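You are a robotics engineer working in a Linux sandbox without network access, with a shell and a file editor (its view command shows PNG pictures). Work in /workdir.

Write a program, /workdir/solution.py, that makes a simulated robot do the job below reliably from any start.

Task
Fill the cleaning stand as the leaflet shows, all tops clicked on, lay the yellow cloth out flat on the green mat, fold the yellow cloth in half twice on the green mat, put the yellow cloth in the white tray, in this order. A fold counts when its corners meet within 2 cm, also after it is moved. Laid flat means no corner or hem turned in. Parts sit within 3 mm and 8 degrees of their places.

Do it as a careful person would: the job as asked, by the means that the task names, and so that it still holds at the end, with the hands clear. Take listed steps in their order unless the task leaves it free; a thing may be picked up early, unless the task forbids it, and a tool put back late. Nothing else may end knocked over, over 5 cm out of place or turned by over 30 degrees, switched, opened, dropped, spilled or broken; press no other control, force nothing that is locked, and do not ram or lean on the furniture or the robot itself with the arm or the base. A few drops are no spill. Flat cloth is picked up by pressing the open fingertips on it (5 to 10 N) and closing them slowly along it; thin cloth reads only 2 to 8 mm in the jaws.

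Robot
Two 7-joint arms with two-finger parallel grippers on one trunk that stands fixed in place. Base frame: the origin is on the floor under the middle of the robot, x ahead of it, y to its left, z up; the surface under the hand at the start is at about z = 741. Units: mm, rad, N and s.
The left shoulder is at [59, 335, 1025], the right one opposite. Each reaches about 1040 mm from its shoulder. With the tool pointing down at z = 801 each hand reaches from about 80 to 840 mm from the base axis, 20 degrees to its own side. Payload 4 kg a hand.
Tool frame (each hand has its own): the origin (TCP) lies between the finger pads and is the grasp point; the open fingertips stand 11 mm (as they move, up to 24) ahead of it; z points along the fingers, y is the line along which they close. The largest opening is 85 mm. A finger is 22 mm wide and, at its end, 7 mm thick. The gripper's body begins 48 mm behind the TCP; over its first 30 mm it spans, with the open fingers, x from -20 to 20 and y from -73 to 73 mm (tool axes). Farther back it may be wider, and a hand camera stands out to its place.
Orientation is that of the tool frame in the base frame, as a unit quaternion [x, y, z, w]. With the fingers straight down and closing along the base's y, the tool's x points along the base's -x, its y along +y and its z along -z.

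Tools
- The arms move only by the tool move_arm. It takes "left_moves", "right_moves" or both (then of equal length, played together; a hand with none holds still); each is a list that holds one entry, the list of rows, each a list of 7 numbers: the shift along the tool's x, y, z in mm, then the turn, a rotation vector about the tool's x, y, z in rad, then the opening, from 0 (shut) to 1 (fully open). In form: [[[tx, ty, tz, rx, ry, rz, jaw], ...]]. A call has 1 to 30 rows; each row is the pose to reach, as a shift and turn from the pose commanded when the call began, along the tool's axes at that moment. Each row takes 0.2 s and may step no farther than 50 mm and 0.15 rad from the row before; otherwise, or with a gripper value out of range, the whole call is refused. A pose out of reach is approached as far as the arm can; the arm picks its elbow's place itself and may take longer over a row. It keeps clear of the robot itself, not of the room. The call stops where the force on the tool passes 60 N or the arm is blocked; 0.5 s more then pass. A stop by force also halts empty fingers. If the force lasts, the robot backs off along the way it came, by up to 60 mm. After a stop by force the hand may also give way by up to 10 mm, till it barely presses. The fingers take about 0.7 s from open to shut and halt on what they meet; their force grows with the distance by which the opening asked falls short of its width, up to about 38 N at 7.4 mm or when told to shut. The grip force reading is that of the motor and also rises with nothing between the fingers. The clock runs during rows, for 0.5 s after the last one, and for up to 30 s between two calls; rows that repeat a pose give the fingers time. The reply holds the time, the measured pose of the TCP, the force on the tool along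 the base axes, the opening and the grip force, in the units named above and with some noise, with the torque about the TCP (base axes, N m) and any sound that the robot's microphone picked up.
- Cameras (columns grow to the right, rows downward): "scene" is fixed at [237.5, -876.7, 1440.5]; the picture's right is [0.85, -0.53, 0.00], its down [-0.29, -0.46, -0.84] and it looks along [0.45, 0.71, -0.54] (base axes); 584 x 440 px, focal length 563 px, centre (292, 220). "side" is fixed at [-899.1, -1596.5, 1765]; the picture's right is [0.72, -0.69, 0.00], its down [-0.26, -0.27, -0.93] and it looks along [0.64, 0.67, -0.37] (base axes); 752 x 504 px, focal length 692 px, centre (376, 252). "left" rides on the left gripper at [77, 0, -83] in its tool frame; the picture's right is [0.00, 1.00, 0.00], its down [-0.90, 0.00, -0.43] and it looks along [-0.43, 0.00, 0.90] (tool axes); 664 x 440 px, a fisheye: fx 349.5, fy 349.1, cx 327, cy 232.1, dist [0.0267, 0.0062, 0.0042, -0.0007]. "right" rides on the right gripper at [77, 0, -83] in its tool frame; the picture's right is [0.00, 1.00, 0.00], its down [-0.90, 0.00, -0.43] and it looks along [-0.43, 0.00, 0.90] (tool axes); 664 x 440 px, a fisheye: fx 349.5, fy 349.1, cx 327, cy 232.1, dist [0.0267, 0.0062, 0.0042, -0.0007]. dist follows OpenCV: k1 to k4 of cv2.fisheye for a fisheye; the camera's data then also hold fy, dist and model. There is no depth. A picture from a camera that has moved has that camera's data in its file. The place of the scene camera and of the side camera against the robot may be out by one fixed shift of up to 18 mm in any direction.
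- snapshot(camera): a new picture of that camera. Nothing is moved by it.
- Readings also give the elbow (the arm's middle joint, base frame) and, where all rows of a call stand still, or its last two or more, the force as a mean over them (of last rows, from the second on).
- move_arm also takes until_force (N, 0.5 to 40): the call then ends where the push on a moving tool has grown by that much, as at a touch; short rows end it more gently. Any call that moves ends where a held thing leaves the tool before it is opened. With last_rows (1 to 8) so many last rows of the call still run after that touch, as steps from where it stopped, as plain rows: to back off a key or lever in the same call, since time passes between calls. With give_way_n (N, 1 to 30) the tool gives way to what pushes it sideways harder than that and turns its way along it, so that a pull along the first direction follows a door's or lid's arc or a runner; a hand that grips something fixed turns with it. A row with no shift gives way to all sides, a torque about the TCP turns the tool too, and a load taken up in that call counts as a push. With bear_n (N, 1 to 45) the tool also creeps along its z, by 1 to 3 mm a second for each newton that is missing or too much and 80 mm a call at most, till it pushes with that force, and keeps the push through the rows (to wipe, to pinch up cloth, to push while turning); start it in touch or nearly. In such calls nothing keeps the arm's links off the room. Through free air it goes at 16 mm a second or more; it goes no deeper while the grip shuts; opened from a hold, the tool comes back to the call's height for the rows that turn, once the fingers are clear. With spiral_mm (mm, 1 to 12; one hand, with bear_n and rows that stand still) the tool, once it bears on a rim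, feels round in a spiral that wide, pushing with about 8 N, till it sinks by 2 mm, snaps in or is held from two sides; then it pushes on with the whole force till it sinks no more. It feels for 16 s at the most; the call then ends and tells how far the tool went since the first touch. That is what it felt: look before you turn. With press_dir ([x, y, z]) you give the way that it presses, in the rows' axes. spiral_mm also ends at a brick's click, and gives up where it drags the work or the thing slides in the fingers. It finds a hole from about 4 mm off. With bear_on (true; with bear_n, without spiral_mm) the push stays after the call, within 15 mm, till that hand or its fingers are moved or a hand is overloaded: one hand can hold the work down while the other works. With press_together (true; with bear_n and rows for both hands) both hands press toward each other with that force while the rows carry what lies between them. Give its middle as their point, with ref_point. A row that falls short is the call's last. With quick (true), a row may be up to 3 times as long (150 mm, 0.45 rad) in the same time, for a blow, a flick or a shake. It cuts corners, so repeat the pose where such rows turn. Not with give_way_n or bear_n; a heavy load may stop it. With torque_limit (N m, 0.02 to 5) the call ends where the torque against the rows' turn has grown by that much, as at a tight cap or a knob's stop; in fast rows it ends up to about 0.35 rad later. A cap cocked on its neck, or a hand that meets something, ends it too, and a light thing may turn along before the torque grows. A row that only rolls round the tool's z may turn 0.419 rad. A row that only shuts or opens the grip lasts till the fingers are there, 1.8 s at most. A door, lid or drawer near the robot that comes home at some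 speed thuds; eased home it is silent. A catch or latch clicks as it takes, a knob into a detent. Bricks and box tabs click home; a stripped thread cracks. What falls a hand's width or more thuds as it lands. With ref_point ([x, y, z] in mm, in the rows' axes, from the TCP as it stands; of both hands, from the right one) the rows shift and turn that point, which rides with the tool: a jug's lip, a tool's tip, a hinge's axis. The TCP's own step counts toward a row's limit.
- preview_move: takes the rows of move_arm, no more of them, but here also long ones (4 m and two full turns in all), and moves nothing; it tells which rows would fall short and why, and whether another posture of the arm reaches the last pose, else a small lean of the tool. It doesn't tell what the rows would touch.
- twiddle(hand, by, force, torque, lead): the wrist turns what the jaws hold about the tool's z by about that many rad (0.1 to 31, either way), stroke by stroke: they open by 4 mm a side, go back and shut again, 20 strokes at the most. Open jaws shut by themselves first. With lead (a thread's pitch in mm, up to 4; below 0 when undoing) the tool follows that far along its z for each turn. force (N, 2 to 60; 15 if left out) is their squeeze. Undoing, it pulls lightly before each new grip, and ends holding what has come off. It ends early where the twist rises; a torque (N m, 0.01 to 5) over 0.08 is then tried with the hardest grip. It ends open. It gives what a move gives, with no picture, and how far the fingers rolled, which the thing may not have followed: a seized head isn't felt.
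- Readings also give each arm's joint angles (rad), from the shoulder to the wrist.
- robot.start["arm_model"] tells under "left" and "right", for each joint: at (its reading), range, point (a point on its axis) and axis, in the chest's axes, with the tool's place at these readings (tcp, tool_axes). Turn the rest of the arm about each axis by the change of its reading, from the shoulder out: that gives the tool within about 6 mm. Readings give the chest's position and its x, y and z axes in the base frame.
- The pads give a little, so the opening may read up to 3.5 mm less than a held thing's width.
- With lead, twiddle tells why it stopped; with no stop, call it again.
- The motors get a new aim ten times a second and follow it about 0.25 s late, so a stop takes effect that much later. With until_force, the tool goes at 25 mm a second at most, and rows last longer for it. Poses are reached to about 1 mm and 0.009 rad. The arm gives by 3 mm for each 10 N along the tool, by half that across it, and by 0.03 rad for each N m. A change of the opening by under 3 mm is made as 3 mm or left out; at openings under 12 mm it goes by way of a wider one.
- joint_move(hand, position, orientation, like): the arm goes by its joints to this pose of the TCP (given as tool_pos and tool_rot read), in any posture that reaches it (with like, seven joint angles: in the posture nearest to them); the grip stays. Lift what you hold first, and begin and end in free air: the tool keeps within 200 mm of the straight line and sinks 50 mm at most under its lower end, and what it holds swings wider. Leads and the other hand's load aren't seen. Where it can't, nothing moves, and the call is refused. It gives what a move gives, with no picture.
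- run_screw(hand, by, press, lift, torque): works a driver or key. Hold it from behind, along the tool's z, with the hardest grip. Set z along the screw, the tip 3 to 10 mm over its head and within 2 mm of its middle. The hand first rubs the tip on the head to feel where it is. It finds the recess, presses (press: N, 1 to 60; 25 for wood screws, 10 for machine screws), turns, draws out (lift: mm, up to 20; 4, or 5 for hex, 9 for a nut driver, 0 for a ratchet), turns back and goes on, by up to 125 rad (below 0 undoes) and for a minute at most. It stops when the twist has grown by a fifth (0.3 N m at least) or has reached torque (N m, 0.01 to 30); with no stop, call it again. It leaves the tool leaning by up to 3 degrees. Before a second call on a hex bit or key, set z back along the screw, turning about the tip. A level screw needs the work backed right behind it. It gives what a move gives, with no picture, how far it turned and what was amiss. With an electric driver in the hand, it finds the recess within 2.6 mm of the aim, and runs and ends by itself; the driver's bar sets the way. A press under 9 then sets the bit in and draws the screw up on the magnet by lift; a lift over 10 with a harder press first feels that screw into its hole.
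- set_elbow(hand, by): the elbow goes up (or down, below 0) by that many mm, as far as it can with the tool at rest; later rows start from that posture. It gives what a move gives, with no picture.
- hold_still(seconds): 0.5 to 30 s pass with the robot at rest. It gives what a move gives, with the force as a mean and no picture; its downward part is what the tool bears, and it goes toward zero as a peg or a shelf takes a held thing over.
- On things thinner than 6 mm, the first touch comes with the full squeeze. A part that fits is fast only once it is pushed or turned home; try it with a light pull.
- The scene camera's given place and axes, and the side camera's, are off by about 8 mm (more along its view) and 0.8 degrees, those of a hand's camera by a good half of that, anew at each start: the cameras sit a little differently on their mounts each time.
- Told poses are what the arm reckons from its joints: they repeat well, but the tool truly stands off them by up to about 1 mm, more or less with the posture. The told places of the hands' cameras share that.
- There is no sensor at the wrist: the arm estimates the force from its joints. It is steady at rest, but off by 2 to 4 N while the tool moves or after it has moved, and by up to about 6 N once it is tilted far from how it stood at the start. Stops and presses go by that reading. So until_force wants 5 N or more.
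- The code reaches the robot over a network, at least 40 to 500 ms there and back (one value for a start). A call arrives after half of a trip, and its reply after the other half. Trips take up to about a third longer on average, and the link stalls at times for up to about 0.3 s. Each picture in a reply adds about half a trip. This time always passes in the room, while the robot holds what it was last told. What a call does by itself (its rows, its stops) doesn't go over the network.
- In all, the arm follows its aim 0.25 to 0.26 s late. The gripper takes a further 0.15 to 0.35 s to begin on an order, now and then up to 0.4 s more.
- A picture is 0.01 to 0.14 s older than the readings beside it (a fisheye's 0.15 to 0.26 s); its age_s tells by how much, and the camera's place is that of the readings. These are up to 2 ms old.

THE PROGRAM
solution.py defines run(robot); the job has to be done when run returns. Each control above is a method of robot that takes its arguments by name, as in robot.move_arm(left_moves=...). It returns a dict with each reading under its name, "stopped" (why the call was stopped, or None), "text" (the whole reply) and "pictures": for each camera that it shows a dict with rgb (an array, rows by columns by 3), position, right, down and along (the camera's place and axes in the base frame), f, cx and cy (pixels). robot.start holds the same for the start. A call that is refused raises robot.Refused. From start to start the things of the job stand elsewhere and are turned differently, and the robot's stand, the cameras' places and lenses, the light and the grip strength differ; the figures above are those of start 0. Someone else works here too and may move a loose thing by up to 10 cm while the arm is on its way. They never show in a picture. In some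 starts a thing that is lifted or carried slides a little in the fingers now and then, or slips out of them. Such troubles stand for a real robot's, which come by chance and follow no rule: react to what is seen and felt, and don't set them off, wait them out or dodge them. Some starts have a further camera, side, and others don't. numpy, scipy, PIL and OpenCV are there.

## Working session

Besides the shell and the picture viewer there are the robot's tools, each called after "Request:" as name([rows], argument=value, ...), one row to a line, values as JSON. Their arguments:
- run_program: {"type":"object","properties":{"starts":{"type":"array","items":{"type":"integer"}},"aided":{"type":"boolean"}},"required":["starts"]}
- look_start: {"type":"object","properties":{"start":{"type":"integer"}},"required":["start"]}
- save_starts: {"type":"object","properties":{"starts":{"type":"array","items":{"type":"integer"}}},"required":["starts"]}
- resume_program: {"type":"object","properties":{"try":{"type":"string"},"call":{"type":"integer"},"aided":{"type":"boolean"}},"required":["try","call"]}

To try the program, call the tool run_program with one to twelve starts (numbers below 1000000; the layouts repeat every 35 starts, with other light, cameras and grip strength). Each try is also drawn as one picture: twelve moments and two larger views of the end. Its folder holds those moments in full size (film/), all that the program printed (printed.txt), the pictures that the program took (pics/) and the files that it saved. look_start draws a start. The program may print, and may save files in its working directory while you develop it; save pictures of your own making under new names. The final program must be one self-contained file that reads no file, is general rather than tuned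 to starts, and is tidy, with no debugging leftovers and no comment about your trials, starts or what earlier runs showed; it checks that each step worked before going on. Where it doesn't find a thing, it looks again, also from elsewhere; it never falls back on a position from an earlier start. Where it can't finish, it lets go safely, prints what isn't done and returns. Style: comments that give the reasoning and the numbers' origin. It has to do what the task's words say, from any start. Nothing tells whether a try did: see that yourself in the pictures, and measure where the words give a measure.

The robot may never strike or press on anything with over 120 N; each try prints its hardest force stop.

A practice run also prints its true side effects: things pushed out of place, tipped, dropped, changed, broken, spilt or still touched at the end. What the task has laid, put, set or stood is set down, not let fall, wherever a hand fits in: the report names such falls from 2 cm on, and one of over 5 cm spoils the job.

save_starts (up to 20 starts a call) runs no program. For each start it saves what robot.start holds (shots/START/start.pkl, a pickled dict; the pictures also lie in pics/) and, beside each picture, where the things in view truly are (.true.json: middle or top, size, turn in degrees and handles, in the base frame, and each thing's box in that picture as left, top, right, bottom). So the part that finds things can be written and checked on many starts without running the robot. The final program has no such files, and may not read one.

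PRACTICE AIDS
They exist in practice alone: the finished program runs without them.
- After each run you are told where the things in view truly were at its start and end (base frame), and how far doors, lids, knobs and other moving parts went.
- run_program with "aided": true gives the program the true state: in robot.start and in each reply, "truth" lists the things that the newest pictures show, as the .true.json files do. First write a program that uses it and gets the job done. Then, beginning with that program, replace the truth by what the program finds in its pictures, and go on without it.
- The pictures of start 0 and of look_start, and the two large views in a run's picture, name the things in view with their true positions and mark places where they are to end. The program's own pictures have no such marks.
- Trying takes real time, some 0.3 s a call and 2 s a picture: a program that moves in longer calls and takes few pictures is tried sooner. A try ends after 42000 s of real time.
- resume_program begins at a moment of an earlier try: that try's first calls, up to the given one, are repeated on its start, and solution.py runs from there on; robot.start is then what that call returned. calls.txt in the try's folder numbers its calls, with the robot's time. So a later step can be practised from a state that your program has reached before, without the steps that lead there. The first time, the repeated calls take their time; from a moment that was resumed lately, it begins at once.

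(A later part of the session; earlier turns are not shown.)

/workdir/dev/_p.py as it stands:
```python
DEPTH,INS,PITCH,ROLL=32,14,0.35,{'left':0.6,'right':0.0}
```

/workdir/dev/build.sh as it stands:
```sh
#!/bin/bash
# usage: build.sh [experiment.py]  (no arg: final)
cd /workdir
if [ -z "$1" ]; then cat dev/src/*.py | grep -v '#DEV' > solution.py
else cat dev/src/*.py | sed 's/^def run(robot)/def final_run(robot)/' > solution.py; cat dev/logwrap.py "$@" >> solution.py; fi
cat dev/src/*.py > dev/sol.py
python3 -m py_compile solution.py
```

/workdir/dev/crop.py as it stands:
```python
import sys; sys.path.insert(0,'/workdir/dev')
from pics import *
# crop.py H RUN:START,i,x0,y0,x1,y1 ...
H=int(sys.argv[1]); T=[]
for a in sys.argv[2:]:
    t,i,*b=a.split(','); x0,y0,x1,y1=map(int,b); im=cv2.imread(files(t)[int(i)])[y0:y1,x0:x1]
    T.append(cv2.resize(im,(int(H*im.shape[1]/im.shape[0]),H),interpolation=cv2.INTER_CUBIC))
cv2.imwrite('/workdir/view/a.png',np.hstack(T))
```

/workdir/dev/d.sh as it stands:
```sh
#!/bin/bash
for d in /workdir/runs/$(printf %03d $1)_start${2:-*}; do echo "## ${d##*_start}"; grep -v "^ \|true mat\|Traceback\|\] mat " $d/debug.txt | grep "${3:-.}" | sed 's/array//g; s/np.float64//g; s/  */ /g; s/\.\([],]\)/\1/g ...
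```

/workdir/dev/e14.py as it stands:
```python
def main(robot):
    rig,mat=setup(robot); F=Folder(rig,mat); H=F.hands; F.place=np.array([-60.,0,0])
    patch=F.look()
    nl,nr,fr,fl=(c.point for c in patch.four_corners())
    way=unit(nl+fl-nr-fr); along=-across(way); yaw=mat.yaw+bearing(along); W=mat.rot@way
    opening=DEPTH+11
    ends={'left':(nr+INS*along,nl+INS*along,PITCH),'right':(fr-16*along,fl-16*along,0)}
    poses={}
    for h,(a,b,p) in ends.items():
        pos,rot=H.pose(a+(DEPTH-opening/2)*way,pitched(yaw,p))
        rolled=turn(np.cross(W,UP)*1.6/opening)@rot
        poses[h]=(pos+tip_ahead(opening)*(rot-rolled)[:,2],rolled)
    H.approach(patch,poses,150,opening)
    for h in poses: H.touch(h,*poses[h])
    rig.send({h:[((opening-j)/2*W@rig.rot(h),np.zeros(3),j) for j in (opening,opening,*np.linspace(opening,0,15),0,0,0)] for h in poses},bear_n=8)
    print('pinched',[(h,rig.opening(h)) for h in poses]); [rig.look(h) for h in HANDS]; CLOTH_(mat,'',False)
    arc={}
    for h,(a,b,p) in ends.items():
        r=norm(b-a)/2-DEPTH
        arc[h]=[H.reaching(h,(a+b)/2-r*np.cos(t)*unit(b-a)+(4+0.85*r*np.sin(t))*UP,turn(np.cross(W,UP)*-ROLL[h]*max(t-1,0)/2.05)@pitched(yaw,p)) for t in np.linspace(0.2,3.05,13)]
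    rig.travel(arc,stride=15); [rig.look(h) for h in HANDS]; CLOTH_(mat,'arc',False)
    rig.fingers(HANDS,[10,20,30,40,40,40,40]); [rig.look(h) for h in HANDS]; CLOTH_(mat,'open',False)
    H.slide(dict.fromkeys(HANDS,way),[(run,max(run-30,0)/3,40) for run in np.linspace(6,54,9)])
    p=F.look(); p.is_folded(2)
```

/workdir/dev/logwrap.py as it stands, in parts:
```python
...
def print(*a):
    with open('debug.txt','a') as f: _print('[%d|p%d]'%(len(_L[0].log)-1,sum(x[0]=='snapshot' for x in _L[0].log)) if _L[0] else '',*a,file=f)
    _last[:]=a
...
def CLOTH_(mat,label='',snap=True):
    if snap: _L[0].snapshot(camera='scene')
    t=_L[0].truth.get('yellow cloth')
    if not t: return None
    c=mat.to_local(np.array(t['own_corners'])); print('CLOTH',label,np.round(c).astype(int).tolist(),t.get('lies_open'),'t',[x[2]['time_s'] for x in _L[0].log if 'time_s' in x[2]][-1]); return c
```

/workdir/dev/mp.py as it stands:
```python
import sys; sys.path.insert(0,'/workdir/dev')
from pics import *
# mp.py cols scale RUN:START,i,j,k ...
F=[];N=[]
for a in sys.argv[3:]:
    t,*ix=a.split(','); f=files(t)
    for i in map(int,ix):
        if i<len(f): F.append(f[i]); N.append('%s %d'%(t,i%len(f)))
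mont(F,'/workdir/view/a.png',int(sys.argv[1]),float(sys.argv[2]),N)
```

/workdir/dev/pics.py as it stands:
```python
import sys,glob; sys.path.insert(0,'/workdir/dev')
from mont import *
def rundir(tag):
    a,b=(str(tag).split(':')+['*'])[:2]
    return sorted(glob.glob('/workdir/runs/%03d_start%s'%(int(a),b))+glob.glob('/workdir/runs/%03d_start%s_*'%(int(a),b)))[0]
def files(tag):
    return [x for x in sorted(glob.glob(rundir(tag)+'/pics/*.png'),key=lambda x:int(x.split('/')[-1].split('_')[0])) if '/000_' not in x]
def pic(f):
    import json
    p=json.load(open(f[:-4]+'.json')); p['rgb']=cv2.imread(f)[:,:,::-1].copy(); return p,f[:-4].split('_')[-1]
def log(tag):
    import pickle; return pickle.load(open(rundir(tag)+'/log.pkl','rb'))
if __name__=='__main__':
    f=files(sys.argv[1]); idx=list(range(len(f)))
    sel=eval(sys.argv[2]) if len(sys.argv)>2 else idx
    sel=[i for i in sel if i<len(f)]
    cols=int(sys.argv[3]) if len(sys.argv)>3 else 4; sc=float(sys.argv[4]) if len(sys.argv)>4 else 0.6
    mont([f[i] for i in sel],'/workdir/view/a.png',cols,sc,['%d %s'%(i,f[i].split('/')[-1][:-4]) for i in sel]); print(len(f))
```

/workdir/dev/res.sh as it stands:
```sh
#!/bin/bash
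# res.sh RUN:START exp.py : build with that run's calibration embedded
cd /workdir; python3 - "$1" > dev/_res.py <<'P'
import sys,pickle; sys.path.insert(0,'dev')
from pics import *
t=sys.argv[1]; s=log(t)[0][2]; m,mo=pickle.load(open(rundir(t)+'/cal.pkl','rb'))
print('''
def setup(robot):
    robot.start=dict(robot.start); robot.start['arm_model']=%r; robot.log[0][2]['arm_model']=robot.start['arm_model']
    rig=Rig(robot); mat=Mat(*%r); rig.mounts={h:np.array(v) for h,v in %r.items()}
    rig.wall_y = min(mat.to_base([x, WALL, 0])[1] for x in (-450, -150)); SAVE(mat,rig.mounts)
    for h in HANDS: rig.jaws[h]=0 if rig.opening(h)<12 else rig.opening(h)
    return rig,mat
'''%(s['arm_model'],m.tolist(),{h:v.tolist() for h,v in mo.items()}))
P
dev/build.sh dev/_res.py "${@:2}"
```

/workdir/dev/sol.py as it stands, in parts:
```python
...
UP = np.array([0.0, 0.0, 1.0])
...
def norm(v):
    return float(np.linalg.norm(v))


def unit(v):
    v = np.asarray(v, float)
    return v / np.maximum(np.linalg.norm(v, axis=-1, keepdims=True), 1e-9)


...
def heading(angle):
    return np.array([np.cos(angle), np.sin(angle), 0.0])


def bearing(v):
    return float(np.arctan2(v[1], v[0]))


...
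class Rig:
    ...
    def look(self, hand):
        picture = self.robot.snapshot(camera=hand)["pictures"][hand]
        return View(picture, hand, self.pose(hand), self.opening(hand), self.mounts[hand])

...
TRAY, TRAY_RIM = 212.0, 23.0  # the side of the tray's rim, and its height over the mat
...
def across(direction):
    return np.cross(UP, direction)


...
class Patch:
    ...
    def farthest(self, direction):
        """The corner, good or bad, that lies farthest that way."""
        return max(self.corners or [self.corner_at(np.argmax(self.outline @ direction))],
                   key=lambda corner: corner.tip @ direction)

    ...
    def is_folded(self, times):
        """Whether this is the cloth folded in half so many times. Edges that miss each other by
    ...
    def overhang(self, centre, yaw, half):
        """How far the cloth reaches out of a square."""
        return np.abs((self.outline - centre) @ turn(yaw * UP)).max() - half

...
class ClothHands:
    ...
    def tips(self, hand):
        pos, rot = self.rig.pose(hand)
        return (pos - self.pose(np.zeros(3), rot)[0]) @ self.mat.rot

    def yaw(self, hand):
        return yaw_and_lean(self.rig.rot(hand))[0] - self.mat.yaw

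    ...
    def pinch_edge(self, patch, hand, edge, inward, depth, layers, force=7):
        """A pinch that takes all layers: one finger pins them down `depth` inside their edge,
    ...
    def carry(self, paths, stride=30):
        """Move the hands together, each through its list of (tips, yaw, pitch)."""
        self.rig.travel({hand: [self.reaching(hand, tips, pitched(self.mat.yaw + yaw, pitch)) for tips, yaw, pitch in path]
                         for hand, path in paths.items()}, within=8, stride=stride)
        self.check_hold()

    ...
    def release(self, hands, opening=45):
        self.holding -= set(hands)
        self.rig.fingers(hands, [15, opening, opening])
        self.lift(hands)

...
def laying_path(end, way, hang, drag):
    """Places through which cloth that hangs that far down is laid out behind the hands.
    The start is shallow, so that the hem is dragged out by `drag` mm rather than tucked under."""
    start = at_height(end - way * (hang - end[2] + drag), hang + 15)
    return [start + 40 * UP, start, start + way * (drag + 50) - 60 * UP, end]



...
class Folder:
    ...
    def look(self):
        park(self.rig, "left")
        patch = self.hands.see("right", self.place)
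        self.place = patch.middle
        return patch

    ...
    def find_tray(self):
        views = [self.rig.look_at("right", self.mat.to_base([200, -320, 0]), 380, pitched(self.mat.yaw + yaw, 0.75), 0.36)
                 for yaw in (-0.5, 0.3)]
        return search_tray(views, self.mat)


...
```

```bash
cd /workdir; dev/d.sh 34 0 '' 170 | grep -v still;  python3 dev/mp.py 4 0.55 34:0,4,6,8,10,5,7,9,12
```

```text
## 0
[5|p1] patch True 0.35 box [217. 192] [197. 229. 59. 170] [ 0.8 1.8 15.4 1.8]
[5|p1] CLOTH [[14, -348, -1], [-8, -429, -1], [-138, -414, -1], [-153, -292, -1]] 0.29 t 78.3
Refused: it found no way there; nothing moved
During handling of the above exception, another exception occurred:
Refused: it found no way there; nothing moved
During handling of the above exception, another exception occurred:
Refused: it found no way there; nothing moved
During handling of the above exception, another exception occurred:
<run_path>.Trouble: a hand stays 36 mm short of its aimTraceback (most recent call last):
  File "/workdir/dev/mp.py", line 9, in <module>
    mont(F,'/workdir/view/a.png',int(sys.argv[1]),float(sys.argv[2]),N)
    ~~~~^^^^^^^^^^^^^^^^^^^^^^^^^^^^^^^^^^^^^^^^^^^^^^^^^^^^^^^^^^^^^^^
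  File "/workdir/dev/mont.py", line 11, in mont
    h=max(i.shape[0] for i in ims); w=max(i.shape[1] for i in ims)
ValueError: max() iterable argument is empty
```

View /workdir/view/a.png

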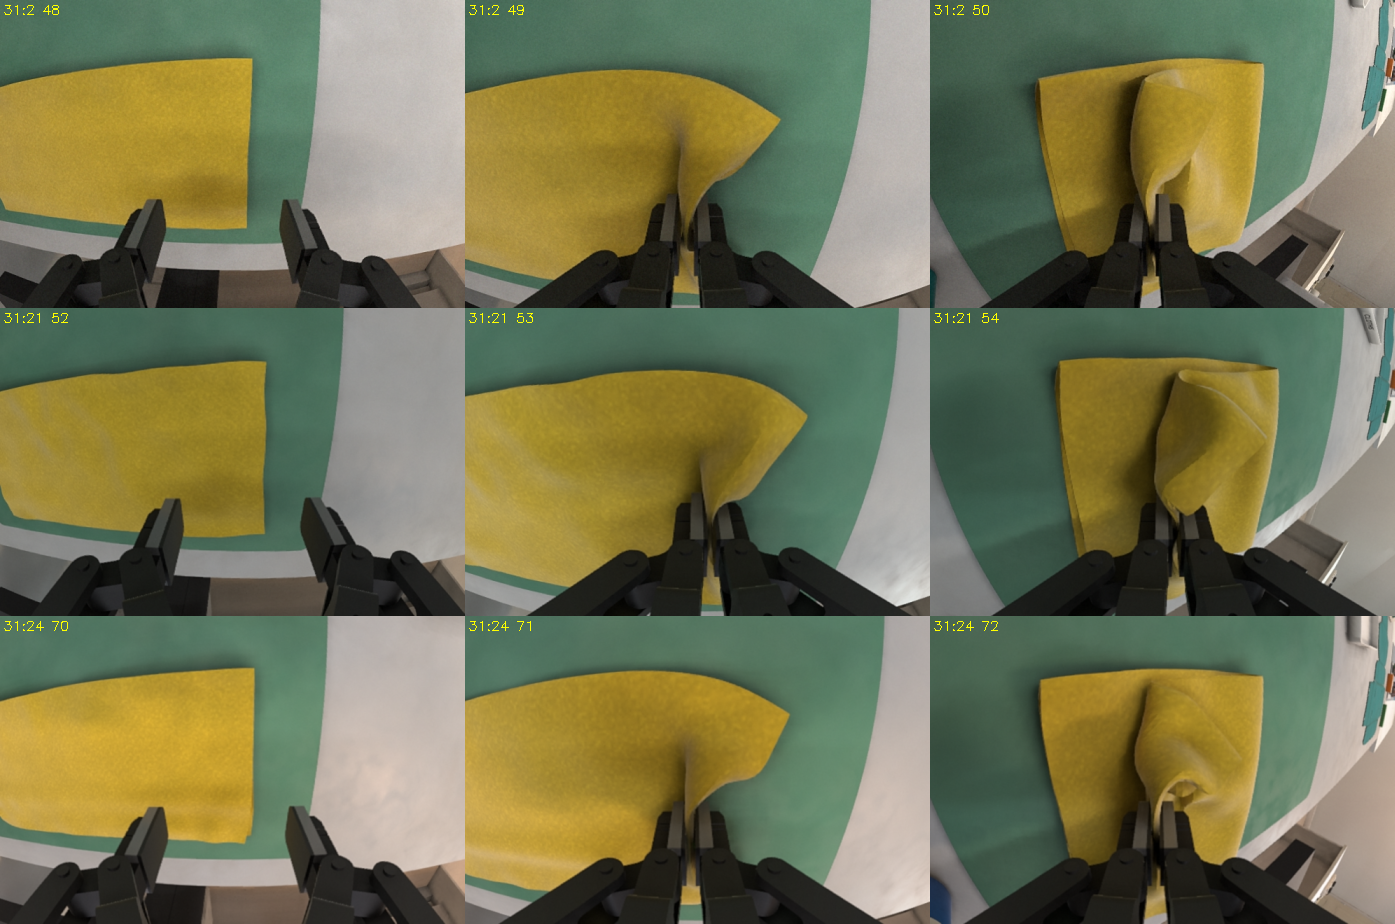

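```bash
cd /workdir; sed -i "s/ends={'left':(nr+INS\*along,nl+INS\*along,PITCH),'right':(fr-16\*along,fl-16\*along,0)}/ends={'right':(fr-16*along,fl-16*along,0),'left':(nr+INS*along,nl+INS*along,PITCH)}/" dev/e14.py; dev/res.sh 22:0 dev/_p.py dev/e14.py; sed -n 264,268p runs/033_start0/calls.txt | cut -c1-100
```

```text
264 687.6 s snapshot
265 689.9 s move_arm
266 690.1 s snapshot
267 692.2 s move_arm
268 694.4 s move_arm
```

Request:
resume_program(try="033_start0", call=266, aided=true)

```text
start 0: the program ran to its end; ended at 734 s after 19 calls; force stops 0; side effects: cl cloth is still touched; picture: runs/035_start0/film.png
truly, at the start (base frame, mm): screen spray bottle middle [447.0, 433.0, 783.0], turned -11.0 degrees; dust blower bulb middle [584.0, 410.0, 780.0], turned -148.0 degrees; glue remover bottle middle [454.0, 357.0, 773.0], turned -65.0 degrees; swab tube middle [455.0, 510.0, 776.0], turned -33.0 degrees; lens brush middle [438.0, 301.0, 774.0], turned -79.0 degrees; spray cap middle [518.0, 258.0, 752.0], turned 13.0 degrees; blower nozzle middle [590.0, 303.0, 747.0], turned -52.0 degrees; dropper cap middle [519.0, 337.0, 748.0], turned -89.0 degrees; swab cap middle [444.0, 252.0, 748.0], turned 75.0 degrees; yellow cloth middle [495.0, -374.0, 758.0], its own corners [[580.0, -338.0, 740.0], [553.0, -418.0, 740.0], [424.0, -395.0, 740.0], [416.0, -272.0, 740.0]], 29% lying open; green mat top [586.0, 11.0, 741.0], turned -93.0 degrees; tray top [771.0, -354.0, 743.0], turned -55.0 degrees; cleaning stand middle [675.0, 336.0, 754.0], turned -93.0 degrees
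truly, at the end (base frame, mm): screen spray bottle middle [447.0, 433.0, 783.0], turned -11.0 degrees; dust blower bulb middle [584.0, 410.0, 780.0], turned -148.0 degrees; glue remover bottle middle [454.0, 357.0, 773.0], turned -65.0 degrees; swab tube middle [455.0, 510.0, 776.0], turned -33.0 degrees; lens brush middle [438.0, 301.0, 774.0], turned -79.0 degrees; spray cap middle [518.0, 258.0, 752.0], turned 13.0 degrees; blower nozzle middle [590.0, 303.0, 747.0], turned -52.0 degrees; dropper cap middle [519.0, 337.0, 748.0], turned -89.0 degrees; swab cap middle [444.0, 252.0, 748.0], turned 75.0 degrees; yellow cloth middle [570.0, 12.0, 743.0], its own corners [[512.0, 164.0, 742.0], [504.0, -112.0, 745.0], [507.0, -110.0, 747.0], [508.0, 162.0, 744.0]], 50% lying open; green mat top [586.0, 11.0, 741.0], turned -93.0 degrees; tray top [771.0, -354.0, 743.0], turned -55.0 degrees; white tray middle [771.0, -354.0, 752.0], turned -55.0 degrees; leaflet middle [941.0, 187.0, 872.0], turned -97.0 degrees; cleaning stand middle [675.0, 336.0, 754.0], turned -93.0 degrees
 Trouble("the left elbow would come too near the wall")
<run_path>.Trouble: the left elbow would come too near the wall

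real 60 s;
```

```bash
cd /workdir; dev/d.sh 35 0 '' 170 | grep -v still;  python3 dev/mp.py 4 0.55 35:0,4,6,8,10,5,7,9,12
```

```text
## 0
[5|p1] patch True 0.52 box [154. 305] [301. 152. 305. 152] [0.3 0.2 0.3 0.4]
[5|p1] CLOTH [[-83, 151, 1], [-85, -146, 2], [-89, -148, 5], [-87, 151, 3]] 0.53 t 704.7
[14|p3] felt right [ 46.93 -141.88 -0.52] pitch -0.00
[16|p3] felt left [ -74.98 -139.16 0.19] pitch 0.34
[17|p3] pinched [('right', 2.0), ('left', 6.8)]
[19|p5] CLOTH [[-84, 149, 1], [-75, -127, 4], [-72, -125, 6], [-87, 147, 3]] 0.5 t 733.1
<run_path>.Trouble: the left elbow would come too near the wall
```

```bash
cd /workdir; echo "DEPTH,INS,PITCH,ROLL=32,14,0.35,{'left':0.0,'right':0.0}" > dev/_p.py; dev/res.sh 22:0 dev/_p.py dev/e14.py
```

```text
(no output)
```

Request:
resume_program(try="033_start0", call=266, aided=true)

```text
start 0: the program ran to its end; ended at 764 s after 36 calls; force stops 0; side effects: none; picture: runs/036_start0/film.png
truly, at the start (base frame, mm): screen spray bottle middle [447.0, 433.0, 783.0], turned -11.0 degrees; dust blower bulb middle [584.0, 410.0, 780.0], turned -148.0 degrees; glue remover bottle middle [454.0, 357.0, 773.0], turned -65.0 degrees; swab tube middle [455.0, 510.0, 776.0], turned -33.0 degrees; lens brush middle [438.0, 301.0, 774.0], turned -79.0 degrees; spray cap middle [518.0, 258.0, 752.0], turned 13.0 degrees; blower nozzle middle [590.0, 303.0, 747.0], turned -52.0 degrees; dropper cap middle [519.0, 337.0, 748.0], turned -89.0 degrees; swab cap middle [444.0, 252.0, 748.0], turned 75.0 degrees; yellow cloth middle [495.0, -374.0, 758.0], its own corners [[580.0, -338.0, 740.0], [553.0, -418.0, 740.0], [424.0, -395.0, 740.0], [416.0, -272.0, 740.0]], 29% lying open; green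 mat top [586.0, 11.0, 741.0], turned -93.0 degrees; tray top [771.0, -354.0, 743.0], turned -55.0 degrees; cleaning stand middle [675.0, 336.0, 754.0], turned -93.0 degrees
truly, at the end (base frame, mm): screen spray bottle middle [447.0, 433.0, 783.0], turned -11.0 degrees; dust blower bulb middle [584.0, 410.0, 780.0], turned -148.0 degrees; glue remover bottle middle [454.0, 357.0, 773.0], turned -65.0 degrees; swab tube middle [455.0, 510.0, 776.0], turned -33.0 degrees; lens brush middle [438.0, 301.0, 774.0], turned -79.0 degrees; spray cap middle [518.0, 258.0, 752.0], turned 13.0 degrees; blower nozzle middle [590.0, 303.0, 747.0], turned -52.0 degrees; dropper cap middle [519.0, 337.0, 748.0], turned -89.0 degrees; swab cap middle [444.0, 252.0, 748.0], turned 75.0 degrees; yellow cloth middle [575.0, 99.0, 745.0], its own corners [[512.0, 163.0, 742.0], [513.0, 157.0, 765.0], [512.0, 183.0, 748.0], [508.0, 162.0, 744.0]], 28% lying open; green mat top [586.0, 11.0, 741.0], turned -93.0 degrees; tray top [771.0, -354.0, 743.0], turned -55.0 degrees
real 151 s; folded? 2 [ 6.55 13.43] 0.9664020454058857 14 0.756005470891819
```

```bash
cd /workdir; dev/d.sh 36 0 '' 170 | grep -v still;  python3 dev/mp.py 4 0.55 36:0,4,6,8,10,5,7,9,12
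```

```text
## 0
[5|p1] patch True 0.52 box [154. 305] [301. 152. 305. 152] [0.4 0.3 0.2 0.4]
[5|p1] CLOTH [[-83, 151, 1], [-85, -146, 2], [-89, -148, 5], [-87, 151, 3]] 0.53 t 704.7
[14|p3] felt right [ 46.51 -142.2 -0.67] pitch -0.00
[16|p3] felt left [ -75.35 -139.8 0.08] pitch 0.34
[17|p3] pinched [('right', 2.8), ('left', 4.0)]
[19|p5] CLOTH [[-84, 148, 1], [-81, -121, 1], [-85, -122, 3], [-87, 146, 3]] 0.49 t 732.5
[24|p7] CLOTH arc [[-84, 148, 1], [-80, 118, 11], [-85, 117, 14], [-86, 147, 3]] 0.24 t 741.9
[27|p9] CLOTH open [[-84, 148, 1], [-84, 101, 14], [-86, 103, 17], [-87, 147, 3]] 0.24 t 745.1
[28|p9] slid (([-73, 154, 15]), ([-0.6, 0.3, 0.5])) (([ 47, 150, 13]), ([ 0.9, -1. , -0.2])) None
[36|p12] patch True 0.28 box [155. 162] [159. 156. 161. 144] [0.4 0.7 0.8 0.4]
[36|p12] CLOTH [[-84, 148, 1], [-82, 142, 24], [-85, 168, 7], [-87, 147, 3]] 0.28 t 764.0
[36|p12] folded? 2 [ 6.55 13.43] 0.9664020454058857 14 0.756005470891819
```

View /workdir/view/a.png

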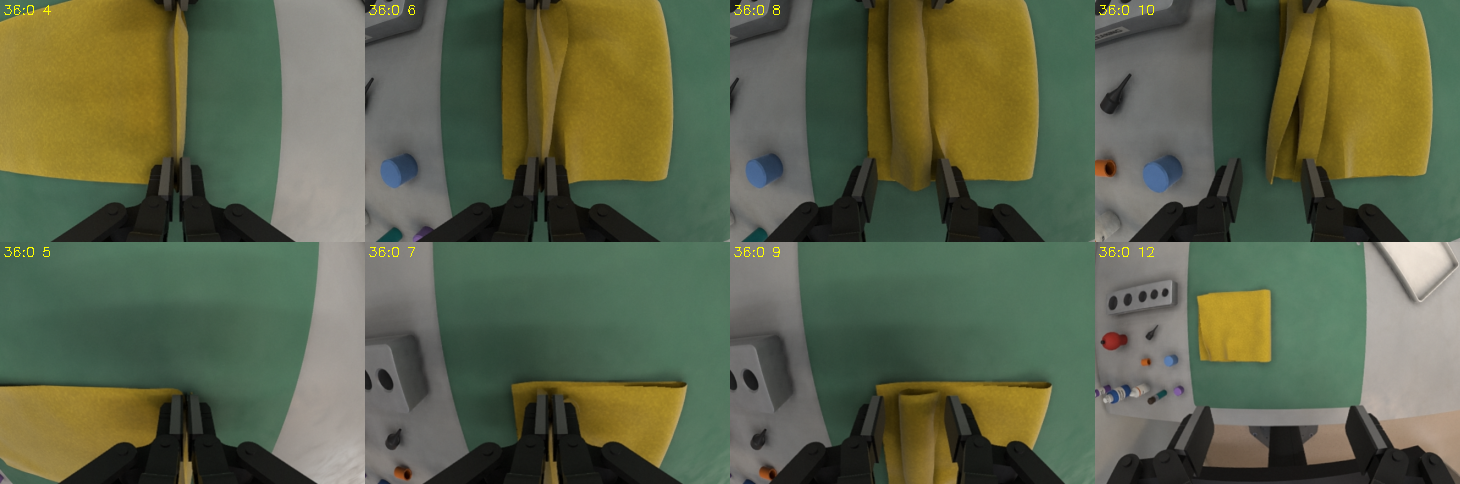

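```bash
cd /workdir
python3 - <<'E'
p='/workdir/dev/e14.py'; s=open(p).read()
s=s.replace("r=norm(b-a)/2-DEPTH","b=b-11*way; r=norm(b-a)/2-DEPTH")
s=s.replace("[(run,max(run-30,0)/3,40) for run in np.linspace(6,54,9)]","[(run,0,40) for run in np.linspace(6,60,10)]+[(60,z,40) for z in (-4,-8,-12,-12,-12,0)]")
s+='''    print('FOLDED')
    centre,tyaw=F.find_tray(); corner=p.farthest(unit(along-way)); way=unit(corner.point-p.middle); last=heading(tyaw-np.pi/4)
    H.pinch_edge(p,'right',corner.point,-way,32,4)
    t=H.tips('right'); y0=H.yaw('right'); y1=bearing(across(last))
    H.carry({'right':[(t+50*UP,y0,0),(t+150*UP-50*way,y0,0),(t+250*UP-150*way,y0,0)]},20); rig.look('right'); CLOTH_(mat,'hang')
    path=laying_path(centre+75*last+20*UP,last,185,30)
    H.carry({'right':[(path[0]+15*UP,y1,0)]*3},20); rig.look('right'); CLOTH_(mat,'hang')
    H.carry({'right':[(q,y1,0) for q in path[1:]]},20); rig.look('right'); CLOTH_(mat,'laid')
    H.release(['right'],30); F.place=centre; p=F.look(); p.is_folded(2); print(p.overhang(centre,tyaw,TRAY/2))
'''
open(p,'w').write(s)
E
dev/res.sh 22:0 dev/_p.py dev/e14.py
```

```text
(no output)
```

Request:
resume_program(try="033_start0", call=266, aided=true)

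```text
start 0: the program ran to its end; ended at 830 s after 65 calls; force stops 0; side effects: none; picture: runs/037_start0/film.png
truly, at the start (base frame, mm): screen spray bottle middle [447.0, 433.0, 783.0], turned -11.0 degrees; dust blower bulb middle [584.0, 410.0, 780.0], turned -148.0 degrees; glue remover bottle middle [454.0, 357.0, 773.0], turned -65.0 degrees; swab tube middle [455.0, 510.0, 776.0], turned -33.0 degrees; lens brush middle [438.0, 301.0, 774.0], turned -79.0 degrees; spray cap middle [518.0, 258.0, 752.0], turned 13.0 degrees; blower nozzle middle [590.0, 303.0, 747.0], turned -52.0 degrees; dropper cap middle [519.0, 337.0, 748.0], turned -89.0 degrees; swab cap middle [444.0, 252.0, 748.0], turned 75.0 degrees; yellow cloth middle [495.0, -374.0, 758.0], its own corners [[580.0, -338.0, 740.0], [553.0, -418.0, 740.0], [424.0, -395.0, 740.0], [416.0, -272.0, 740.0]], 29% lying open; green mat top [586.0, 11.0, 741.0], turned -93.0 degrees; tray top [771.0, -354.0, 743.0], turned -55.0 degrees; cleaning stand middle [675.0, 336.0, 754.0], turned -93.0 degrees
truly, at the end (base frame, mm): screen spray bottle middle [447.0, 433.0, 783.0], turned -11.0 degrees; dust blower bulb middle [584.0, 410.0, 780.0], turned -148.0 degrees; glue remover bottle middle [454.0, 357.0, 773.0], turned -65.0 degrees; swab tube middle [455.0, 510.0, 776.0], turned -33.0 degrees; lens brush middle [438.0, 301.0, 774.0], turned -79.0 degrees; spray cap middle [518.0, 258.0, 752.0], turned 13.0 degrees; blower nozzle middle [590.0, 303.0, 747.0], turned -52.0 degrees; dropper cap middle [519.0, 337.0, 748.0], turned -89.0 degrees; swab cap middle [444.0, 252.0, 748.0], turned 75.0 degrees; yellow cloth middle [773.0, -361.0, 761.0], its own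 corners [[676.0, -383.0, 758.0], [704.0, -343.0, 744.0], [692.0, -376.0, 748.0], [677.0, -373.0, 759.0]], 19% lying open; green mat top [586.0, 11.0, 741.0], turned -93.0 degrees; tray top [771.0, -354.0, 743.0], turned -55.0 degrees; white tray middle [771.0, -354.0, 752.0], turned -55.0 degrees
truly, parts that move: teal mailer left inner wall turns from 90 (shut) to 0 (open) degrees: 0 at the start, 0 to 0 on the way, 0 at the end; teal mailer left wall top turns from 90 (shut) to 0 (open) degrees: 0 at the start, 0 to 0 on the way, 0 at the end; teal mailer left back ear turns from 90 (shut) to 0 (open) degrees: 0 at the start, 0 to 0 on the way, 0 at the end; teal mailer left lid wing turns from 90 (shut) to 0 (open) degrees: 0 at the start, 0 to 0 on the way, 0 at the end
real 298 s; -9.486340008892114
```

```bash
cd /workdir; dev/d.sh 37 0 '' 170 | grep -v still;  python3 dev/mp.py 4 0.55 37:0,10,12,16,17,18,19,21,23
```

```text
## 0
[5|p1] patch True 0.52 box [154. 305] [301. 152. 305. 152] [0.4 0.3 0.2 0.4]
[5|p1] CLOTH [[-83, 151, 1], [-85, -146, 2], [-89, -148, 5], [-87, 151, 3]] 0.53 t 704.7
[14|p3] felt right [ 46.7 -141.98 -0.67] pitch -0.00
[16|p3] felt left [ -75.45 -139.76 0.17] pitch 0.34
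[17|p3] pinched [('right', 2.0), ('left', 3.6)]
[19|p5] CLOTH [[-84, 149, 1], [-81, -121, 1], [-84, -122, 3], [-87, 147, 3]] 0.49 t 732.5
[23|p7] CLOTH arc [[-82, 151, 1], [-80, 107, 10], [-84, 107, 13], [-83, 151, 3]] 0.24 t 740.6
[26|p9] CLOTH open [[-82, 151, 1], [-81, 90, 12], [-85, 91, 16], [-83, 151, 3]] 0.24 t 744.4
[27|p9] slid (([-73, 149, 13]), ([0.9, 0. , 0.8])) (([ 47, 143, 12]), ([ 0.4, 0. , -1. ])) None
[35|p12] patch True 0.26 box [156. 156] [154. 157. 134. 152] [0.4 0.7 0.4 1.2]
[35|p12] CLOTH [[-82, 151, 1], [-80, 122, 20], [-86, 156, 16], [-85, 151, 3]] 0.26 t 763.6
[35|p12] folded? 2 [7.5 7.5] 0.9541511829974211 118 1.18374171613396
[35|p12] FOLDED
[41|p14] tray (np.float32(0.97292167), ([ 204.5, -354. , 0. ]), (0.674601836602553)) [ 769.64 -355.38 740.67] 35.239772940553856
[47|p15] felt right [55.88 20.38 0.44] pitch -0.00
[48|p15] edge pinched right 3.6 [42.63 33.63 2.57]
[49|p16] CLOTH [[-83, 146, 1], [-79, 118, 20], [-86, 152, 17], [-85, 146, 3]] 0.24 t 798.2
[52|p18] CLOTH hang [[-101, 96, 70], [-91, 125, 89], [-67, 98, 73], [-98, 105, 69]] 0.1 t 802.9
[55|p20] CLOTH hang [[82, -393, 75], [72, -364, 94], [106, -377, 77], [81, -385, 74]] 0.1 t 810.1
[58|p22] CLOTH laid [[119, -380, 22], [141, -342, 4], [131, -371, 8], [121, -369, 23]] 0.16 t 815.4
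[65|p23] patch True 0.19 box [143. 152] [154. 53. 170. 127] [1. 1.2 2.9 1.5]
[65|p23] CLOTH [[113, -387, 17], [138, -346, 3], [128, -379, 7], [113, -377, 18]] 0.19 t 829.2
[65|p23] folded? 2 [-5.05 3.82] 0.7528144580787198 15 2.8866181075096975
[65|p23] -9.486340008892114
```

View /workdir/view/a.png

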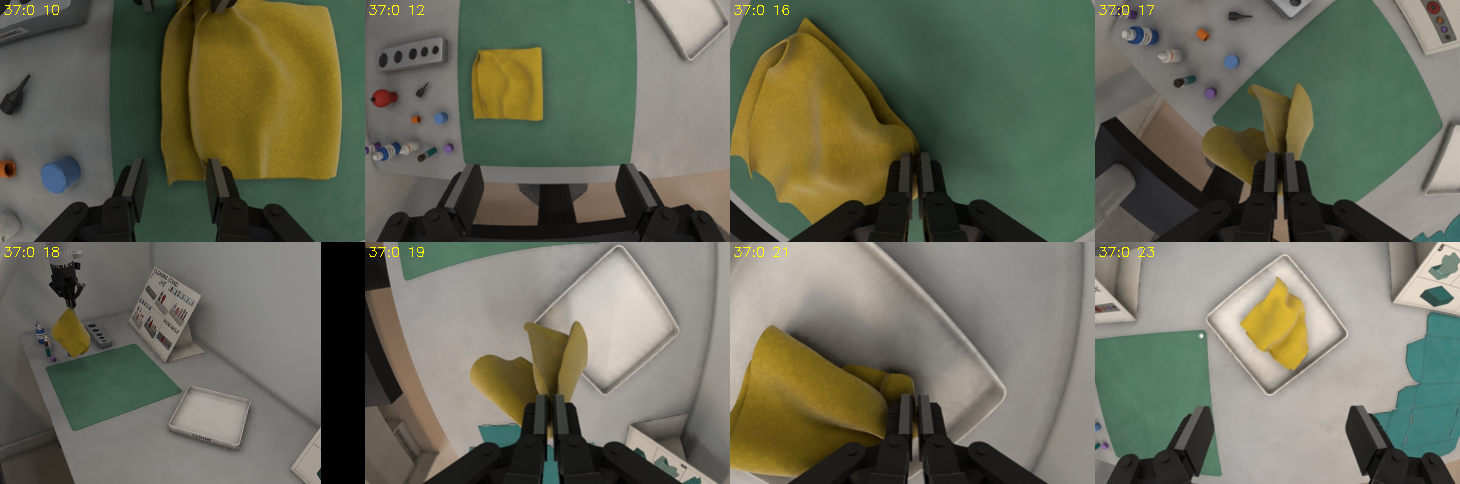

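```bash
cd /workdir; python3 dev/crop.py 330 37:0,6,220,0,640,380 37:0,8,220,0,640,380 37:0,10,220,0,640,380 37:0,12,180,70,340,240; cp view/a.png view/b.png; python3 dev/crop.py 330 37:0,7,220,200,640,440 37:0,11,220,200,640,440  36:0,12,180,70,340,240; cat > dev/vs.py <<'E'
import cv2,numpy as np
a=cv2.imread('/workdir/view/a.png');b=cv2.imread('/workdir/view/b.png');w=max(a.shape[1],b.shape[1])
cv2.imwrite('/workdir/view/a.png',np.vstack([np.pad(x,((0,0),(0,w-x.shape[1]),(0,0))) for x in (b,a)]))
E
python3 dev/vs.py
```

```text
(no output)
```

View /workdir/view/a.png

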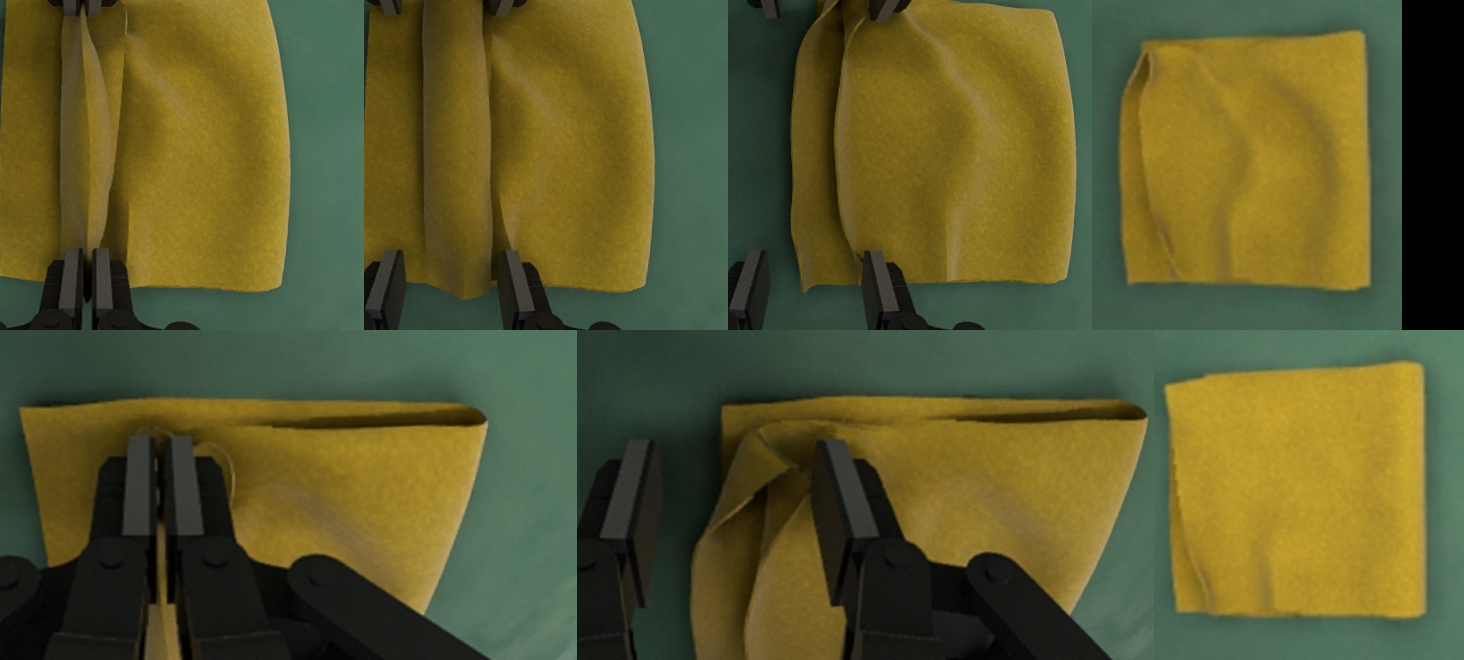

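```bash
cd /workdir; python3 - <<'E'
p='/workdir/dev/e14.py'; s=open(p).read()
s=s[:s.index("    print('FOLDED')")]
s=s.replace("*1.6/opening","*2.8/DEPTH").replace("bear_n=8","bear_n=10").replace("b-11*way","b-8*way")
open(p,'w').write(s)
E
dev/res.sh 22:0 dev/_p.py dev/e14.py
```

```text
(no output)
```

Request:
resume_program(try="033_start0", call=266, aided=true)

```text
start 0: the program ran to its end; ended at 735 s after 20 calls; force stops 0; side effects: cl cloth is still touched; picture: runs/038_start0/film.png
truly, at the start (base frame, mm): screen spray bottle middle [447.0, 433.0, 783.0], turned -11.0 degrees; dust blower bulb middle [584.0, 410.0, 780.0], turned -148.0 degrees; glue remover bottle middle [454.0, 357.0, 773.0], turned -65.0 degrees; swab tube middle [455.0, 510.0, 776.0], turned -33.0 degrees; lens brush middle [438.0, 301.0, 774.0], turned -79.0 degrees; spray cap middle [518.0, 258.0, 752.0], turned 13.0 degrees; blower nozzle middle [590.0, 303.0, 747.0], turned -52.0 degrees; dropper cap middle [519.0, 337.0, 748.0], turned -89.0 degrees; swab cap middle [444.0, 252.0, 748.0], turned 75.0 degrees; yellow cloth middle [495.0, -374.0, 758.0], its own corners [[580.0, -338.0, 740.0], [553.0, -418.0, 740.0], [424.0, -395.0, 740.0], [416.0, -272.0, 740.0]], 29% lying open; green mat top [586.0, 11.0, 741.0], turned -93.0 degrees; tray top [771.0, -354.0, 743.0], turned -55.0 degrees; cleaning stand middle [675.0, 336.0, 754.0], turned -93.0 degrees
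truly, at the end (base frame, mm): screen spray bottle middle [447.0, 433.0, 783.0], turned -11.0 degrees; dust blower bulb middle [584.0, 410.0, 780.0], turned -148.0 degrees; glue remover bottle middle [454.0, 357.0, 773.0], turned -65.0 degrees; swab tube middle [455.0, 510.0, 776.0], turned -33.0 degrees; lens brush middle [438.0, 301.0, 774.0], turned -79.0 degrees; spray cap middle [518.0, 258.0, 752.0], turned 13.0 degrees; blower nozzle middle [590.0, 303.0, 747.0], turned -52.0 degrees; dropper cap middle [519.0, 337.0, 748.0], turned -89.0 degrees; swab cap middle [444.0, 252.0, 748.0], turned 75.0 degrees; yellow cloth middle [568.0, 15.0, 747.0], its own corners [[513.0, 166.0, 742.0], [493.0, -88.0, 781.0], [492.0, -87.0, 784.0], [507.0, 162.0, 744.0]], 49% lying open; green mat top [586.0, 11.0, 741.0], turned -93.0 degrees; tray top [771.0, -354.0, 743.0], turned -55.0 degrees; white tray middle [771.0, -354.0, 752.0], turned -55.0 degrees; leaflet middle [941.0, 187.0, 872.0], turned -97.0 degrees; cleaning stand middle [675.0, 336.0, 754.0], turned -93.0 degrees
_path>.Trouble: stopped in row 5 (right hand): the held thing left the tool; the commanded pose is now the measured one

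real 60 s;
```

```bash
cd /workdir; cat > dev/f2.sh <<'E'
cd /workdir; r=$1; dev/d.sh $r 0 '' 170 | grep -v "still\|felt" | tail -n +4; python3 dev/crop.py 300 $r:0,6,220,0,640,380 $r:0,8,220,0,640,380 $r:0,10,220,0,640,380 $r:0,12,180,70,340,240; cp view/a.png view/b.png; python3 dev/crop.py 230 $r:0,7,220,200,640,440 $r:0,9,220,200,640,440 $r:0,11,220,200,640,440; python3 dev/vs.py
E
bash dev/f2.sh 38
```

```text
[17|p3] pinched [('right', 6.4), ('left', 2.8)]
[19|p5] CLOTH [[-83, 151, 1], [-83, -122, 10], [-83, -121, 13], [-88, 147, 3]] 0.48 t 732.8
<run_path>.Trouble: stopped in row 5 (right hand): the held thing left the tool; the commanded pose is now the measured oneTraceback (most recent call last):
  File "/workdir/dev/crop.py", line 6, in <module>
    t,i,*b=a.split(','); x0,y0,x1,y1=map(int,b); im=cv2.imread(files(t)[int(i)])[y0:y1,x0:x1]
                                                               ~~~~~~~~^^^^^^^^
IndexError: list index out of range
Traceback (most recent call last):
  File "/workdir/dev/crop.py", line 6, in <module>
    t,i,*b=a.split(','); x0,y0,x1,y1=map(int,b); im=cv2.imread(files(t)[int(i)])[y0:y1,x0:x1]
                                                               ~~~~~~~~^^^^^^^^
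IndexError: list index out of range
```

View /workdir/view/a.png

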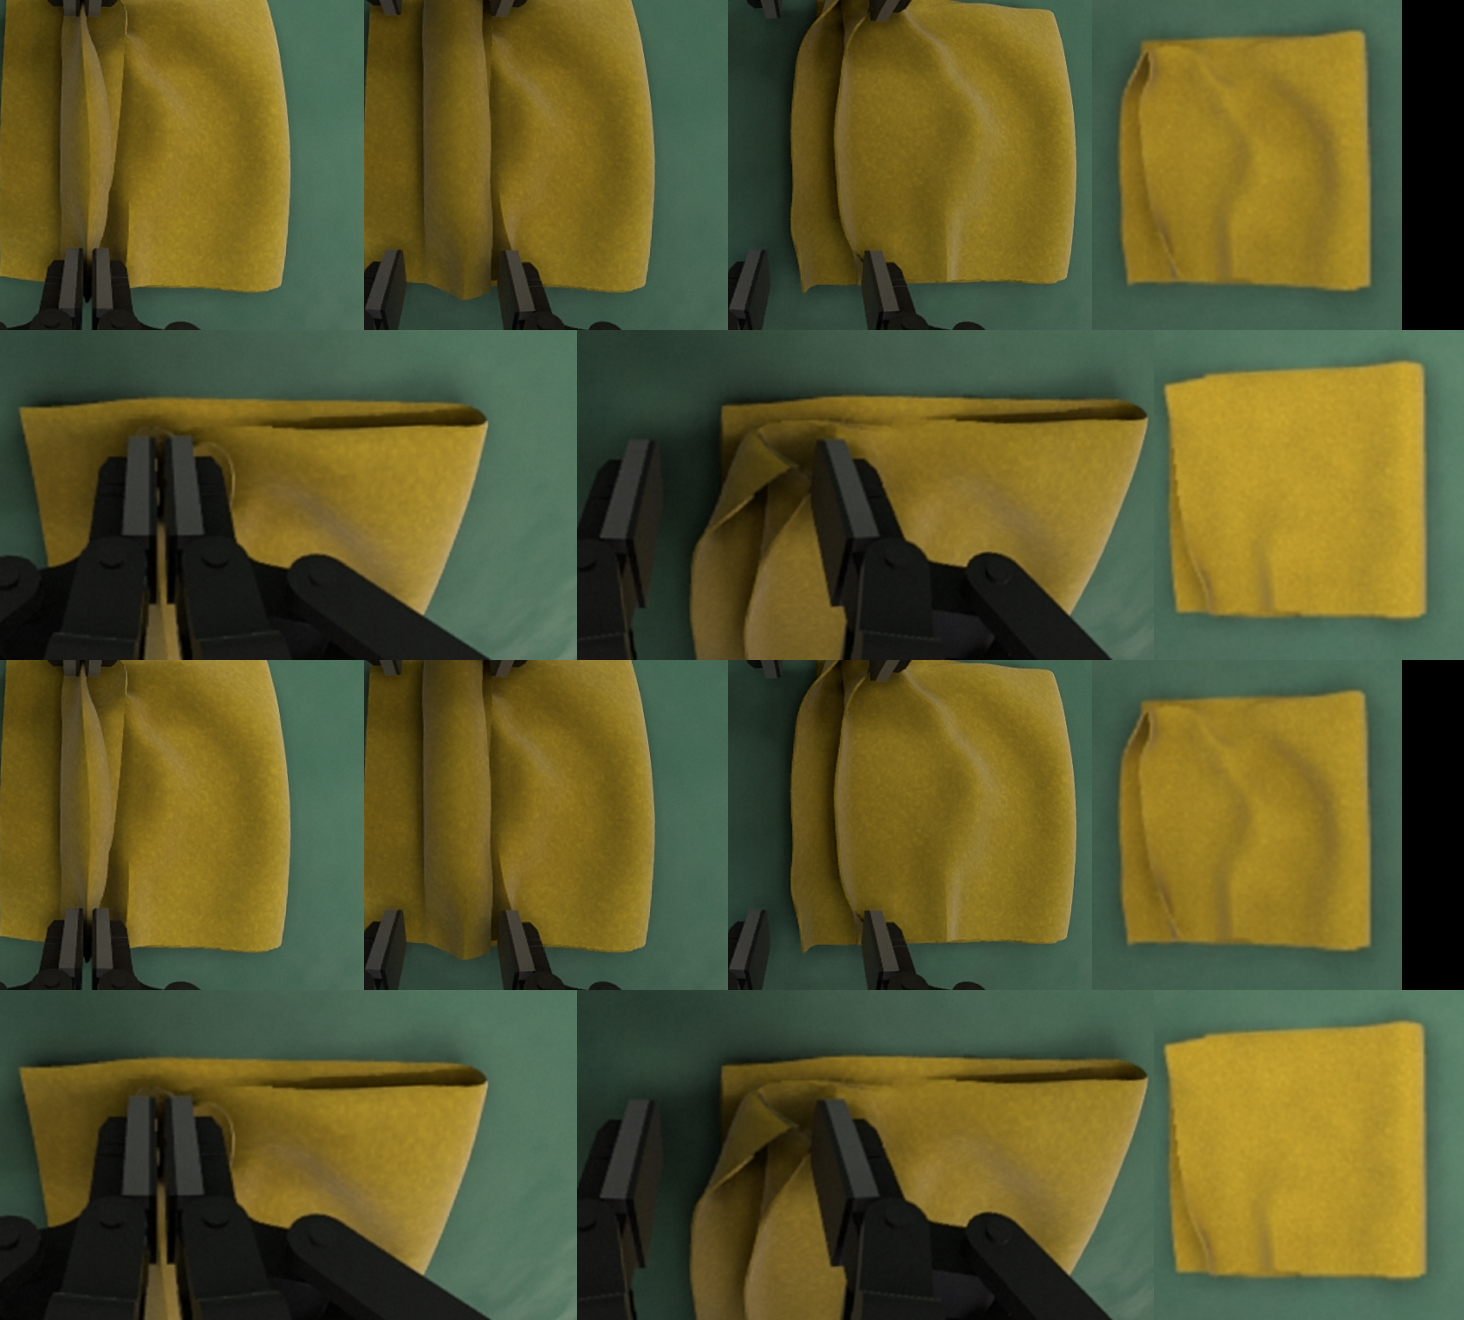

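```bash
cd /workdir; sed -i 's/^H=int/import os; os.system("rm -f \/workdir\/view\/a.png")\nH=int/' dev/crop.py; sed -i 's/^F=\[\];N=\[\]/import os; os.system("rm -f \/workdir\/view\/a.png")\nF=[];N=[]/' dev/mp.py; python3 dev/crop.py 300 38:0,4,220,0,440,380 38:0,5,250,250,420,400 37:0,5,250,250,420,400 36:0,5,250,250,420,400 35:0,5,250,250,420,400
```

```text
(no output)
```

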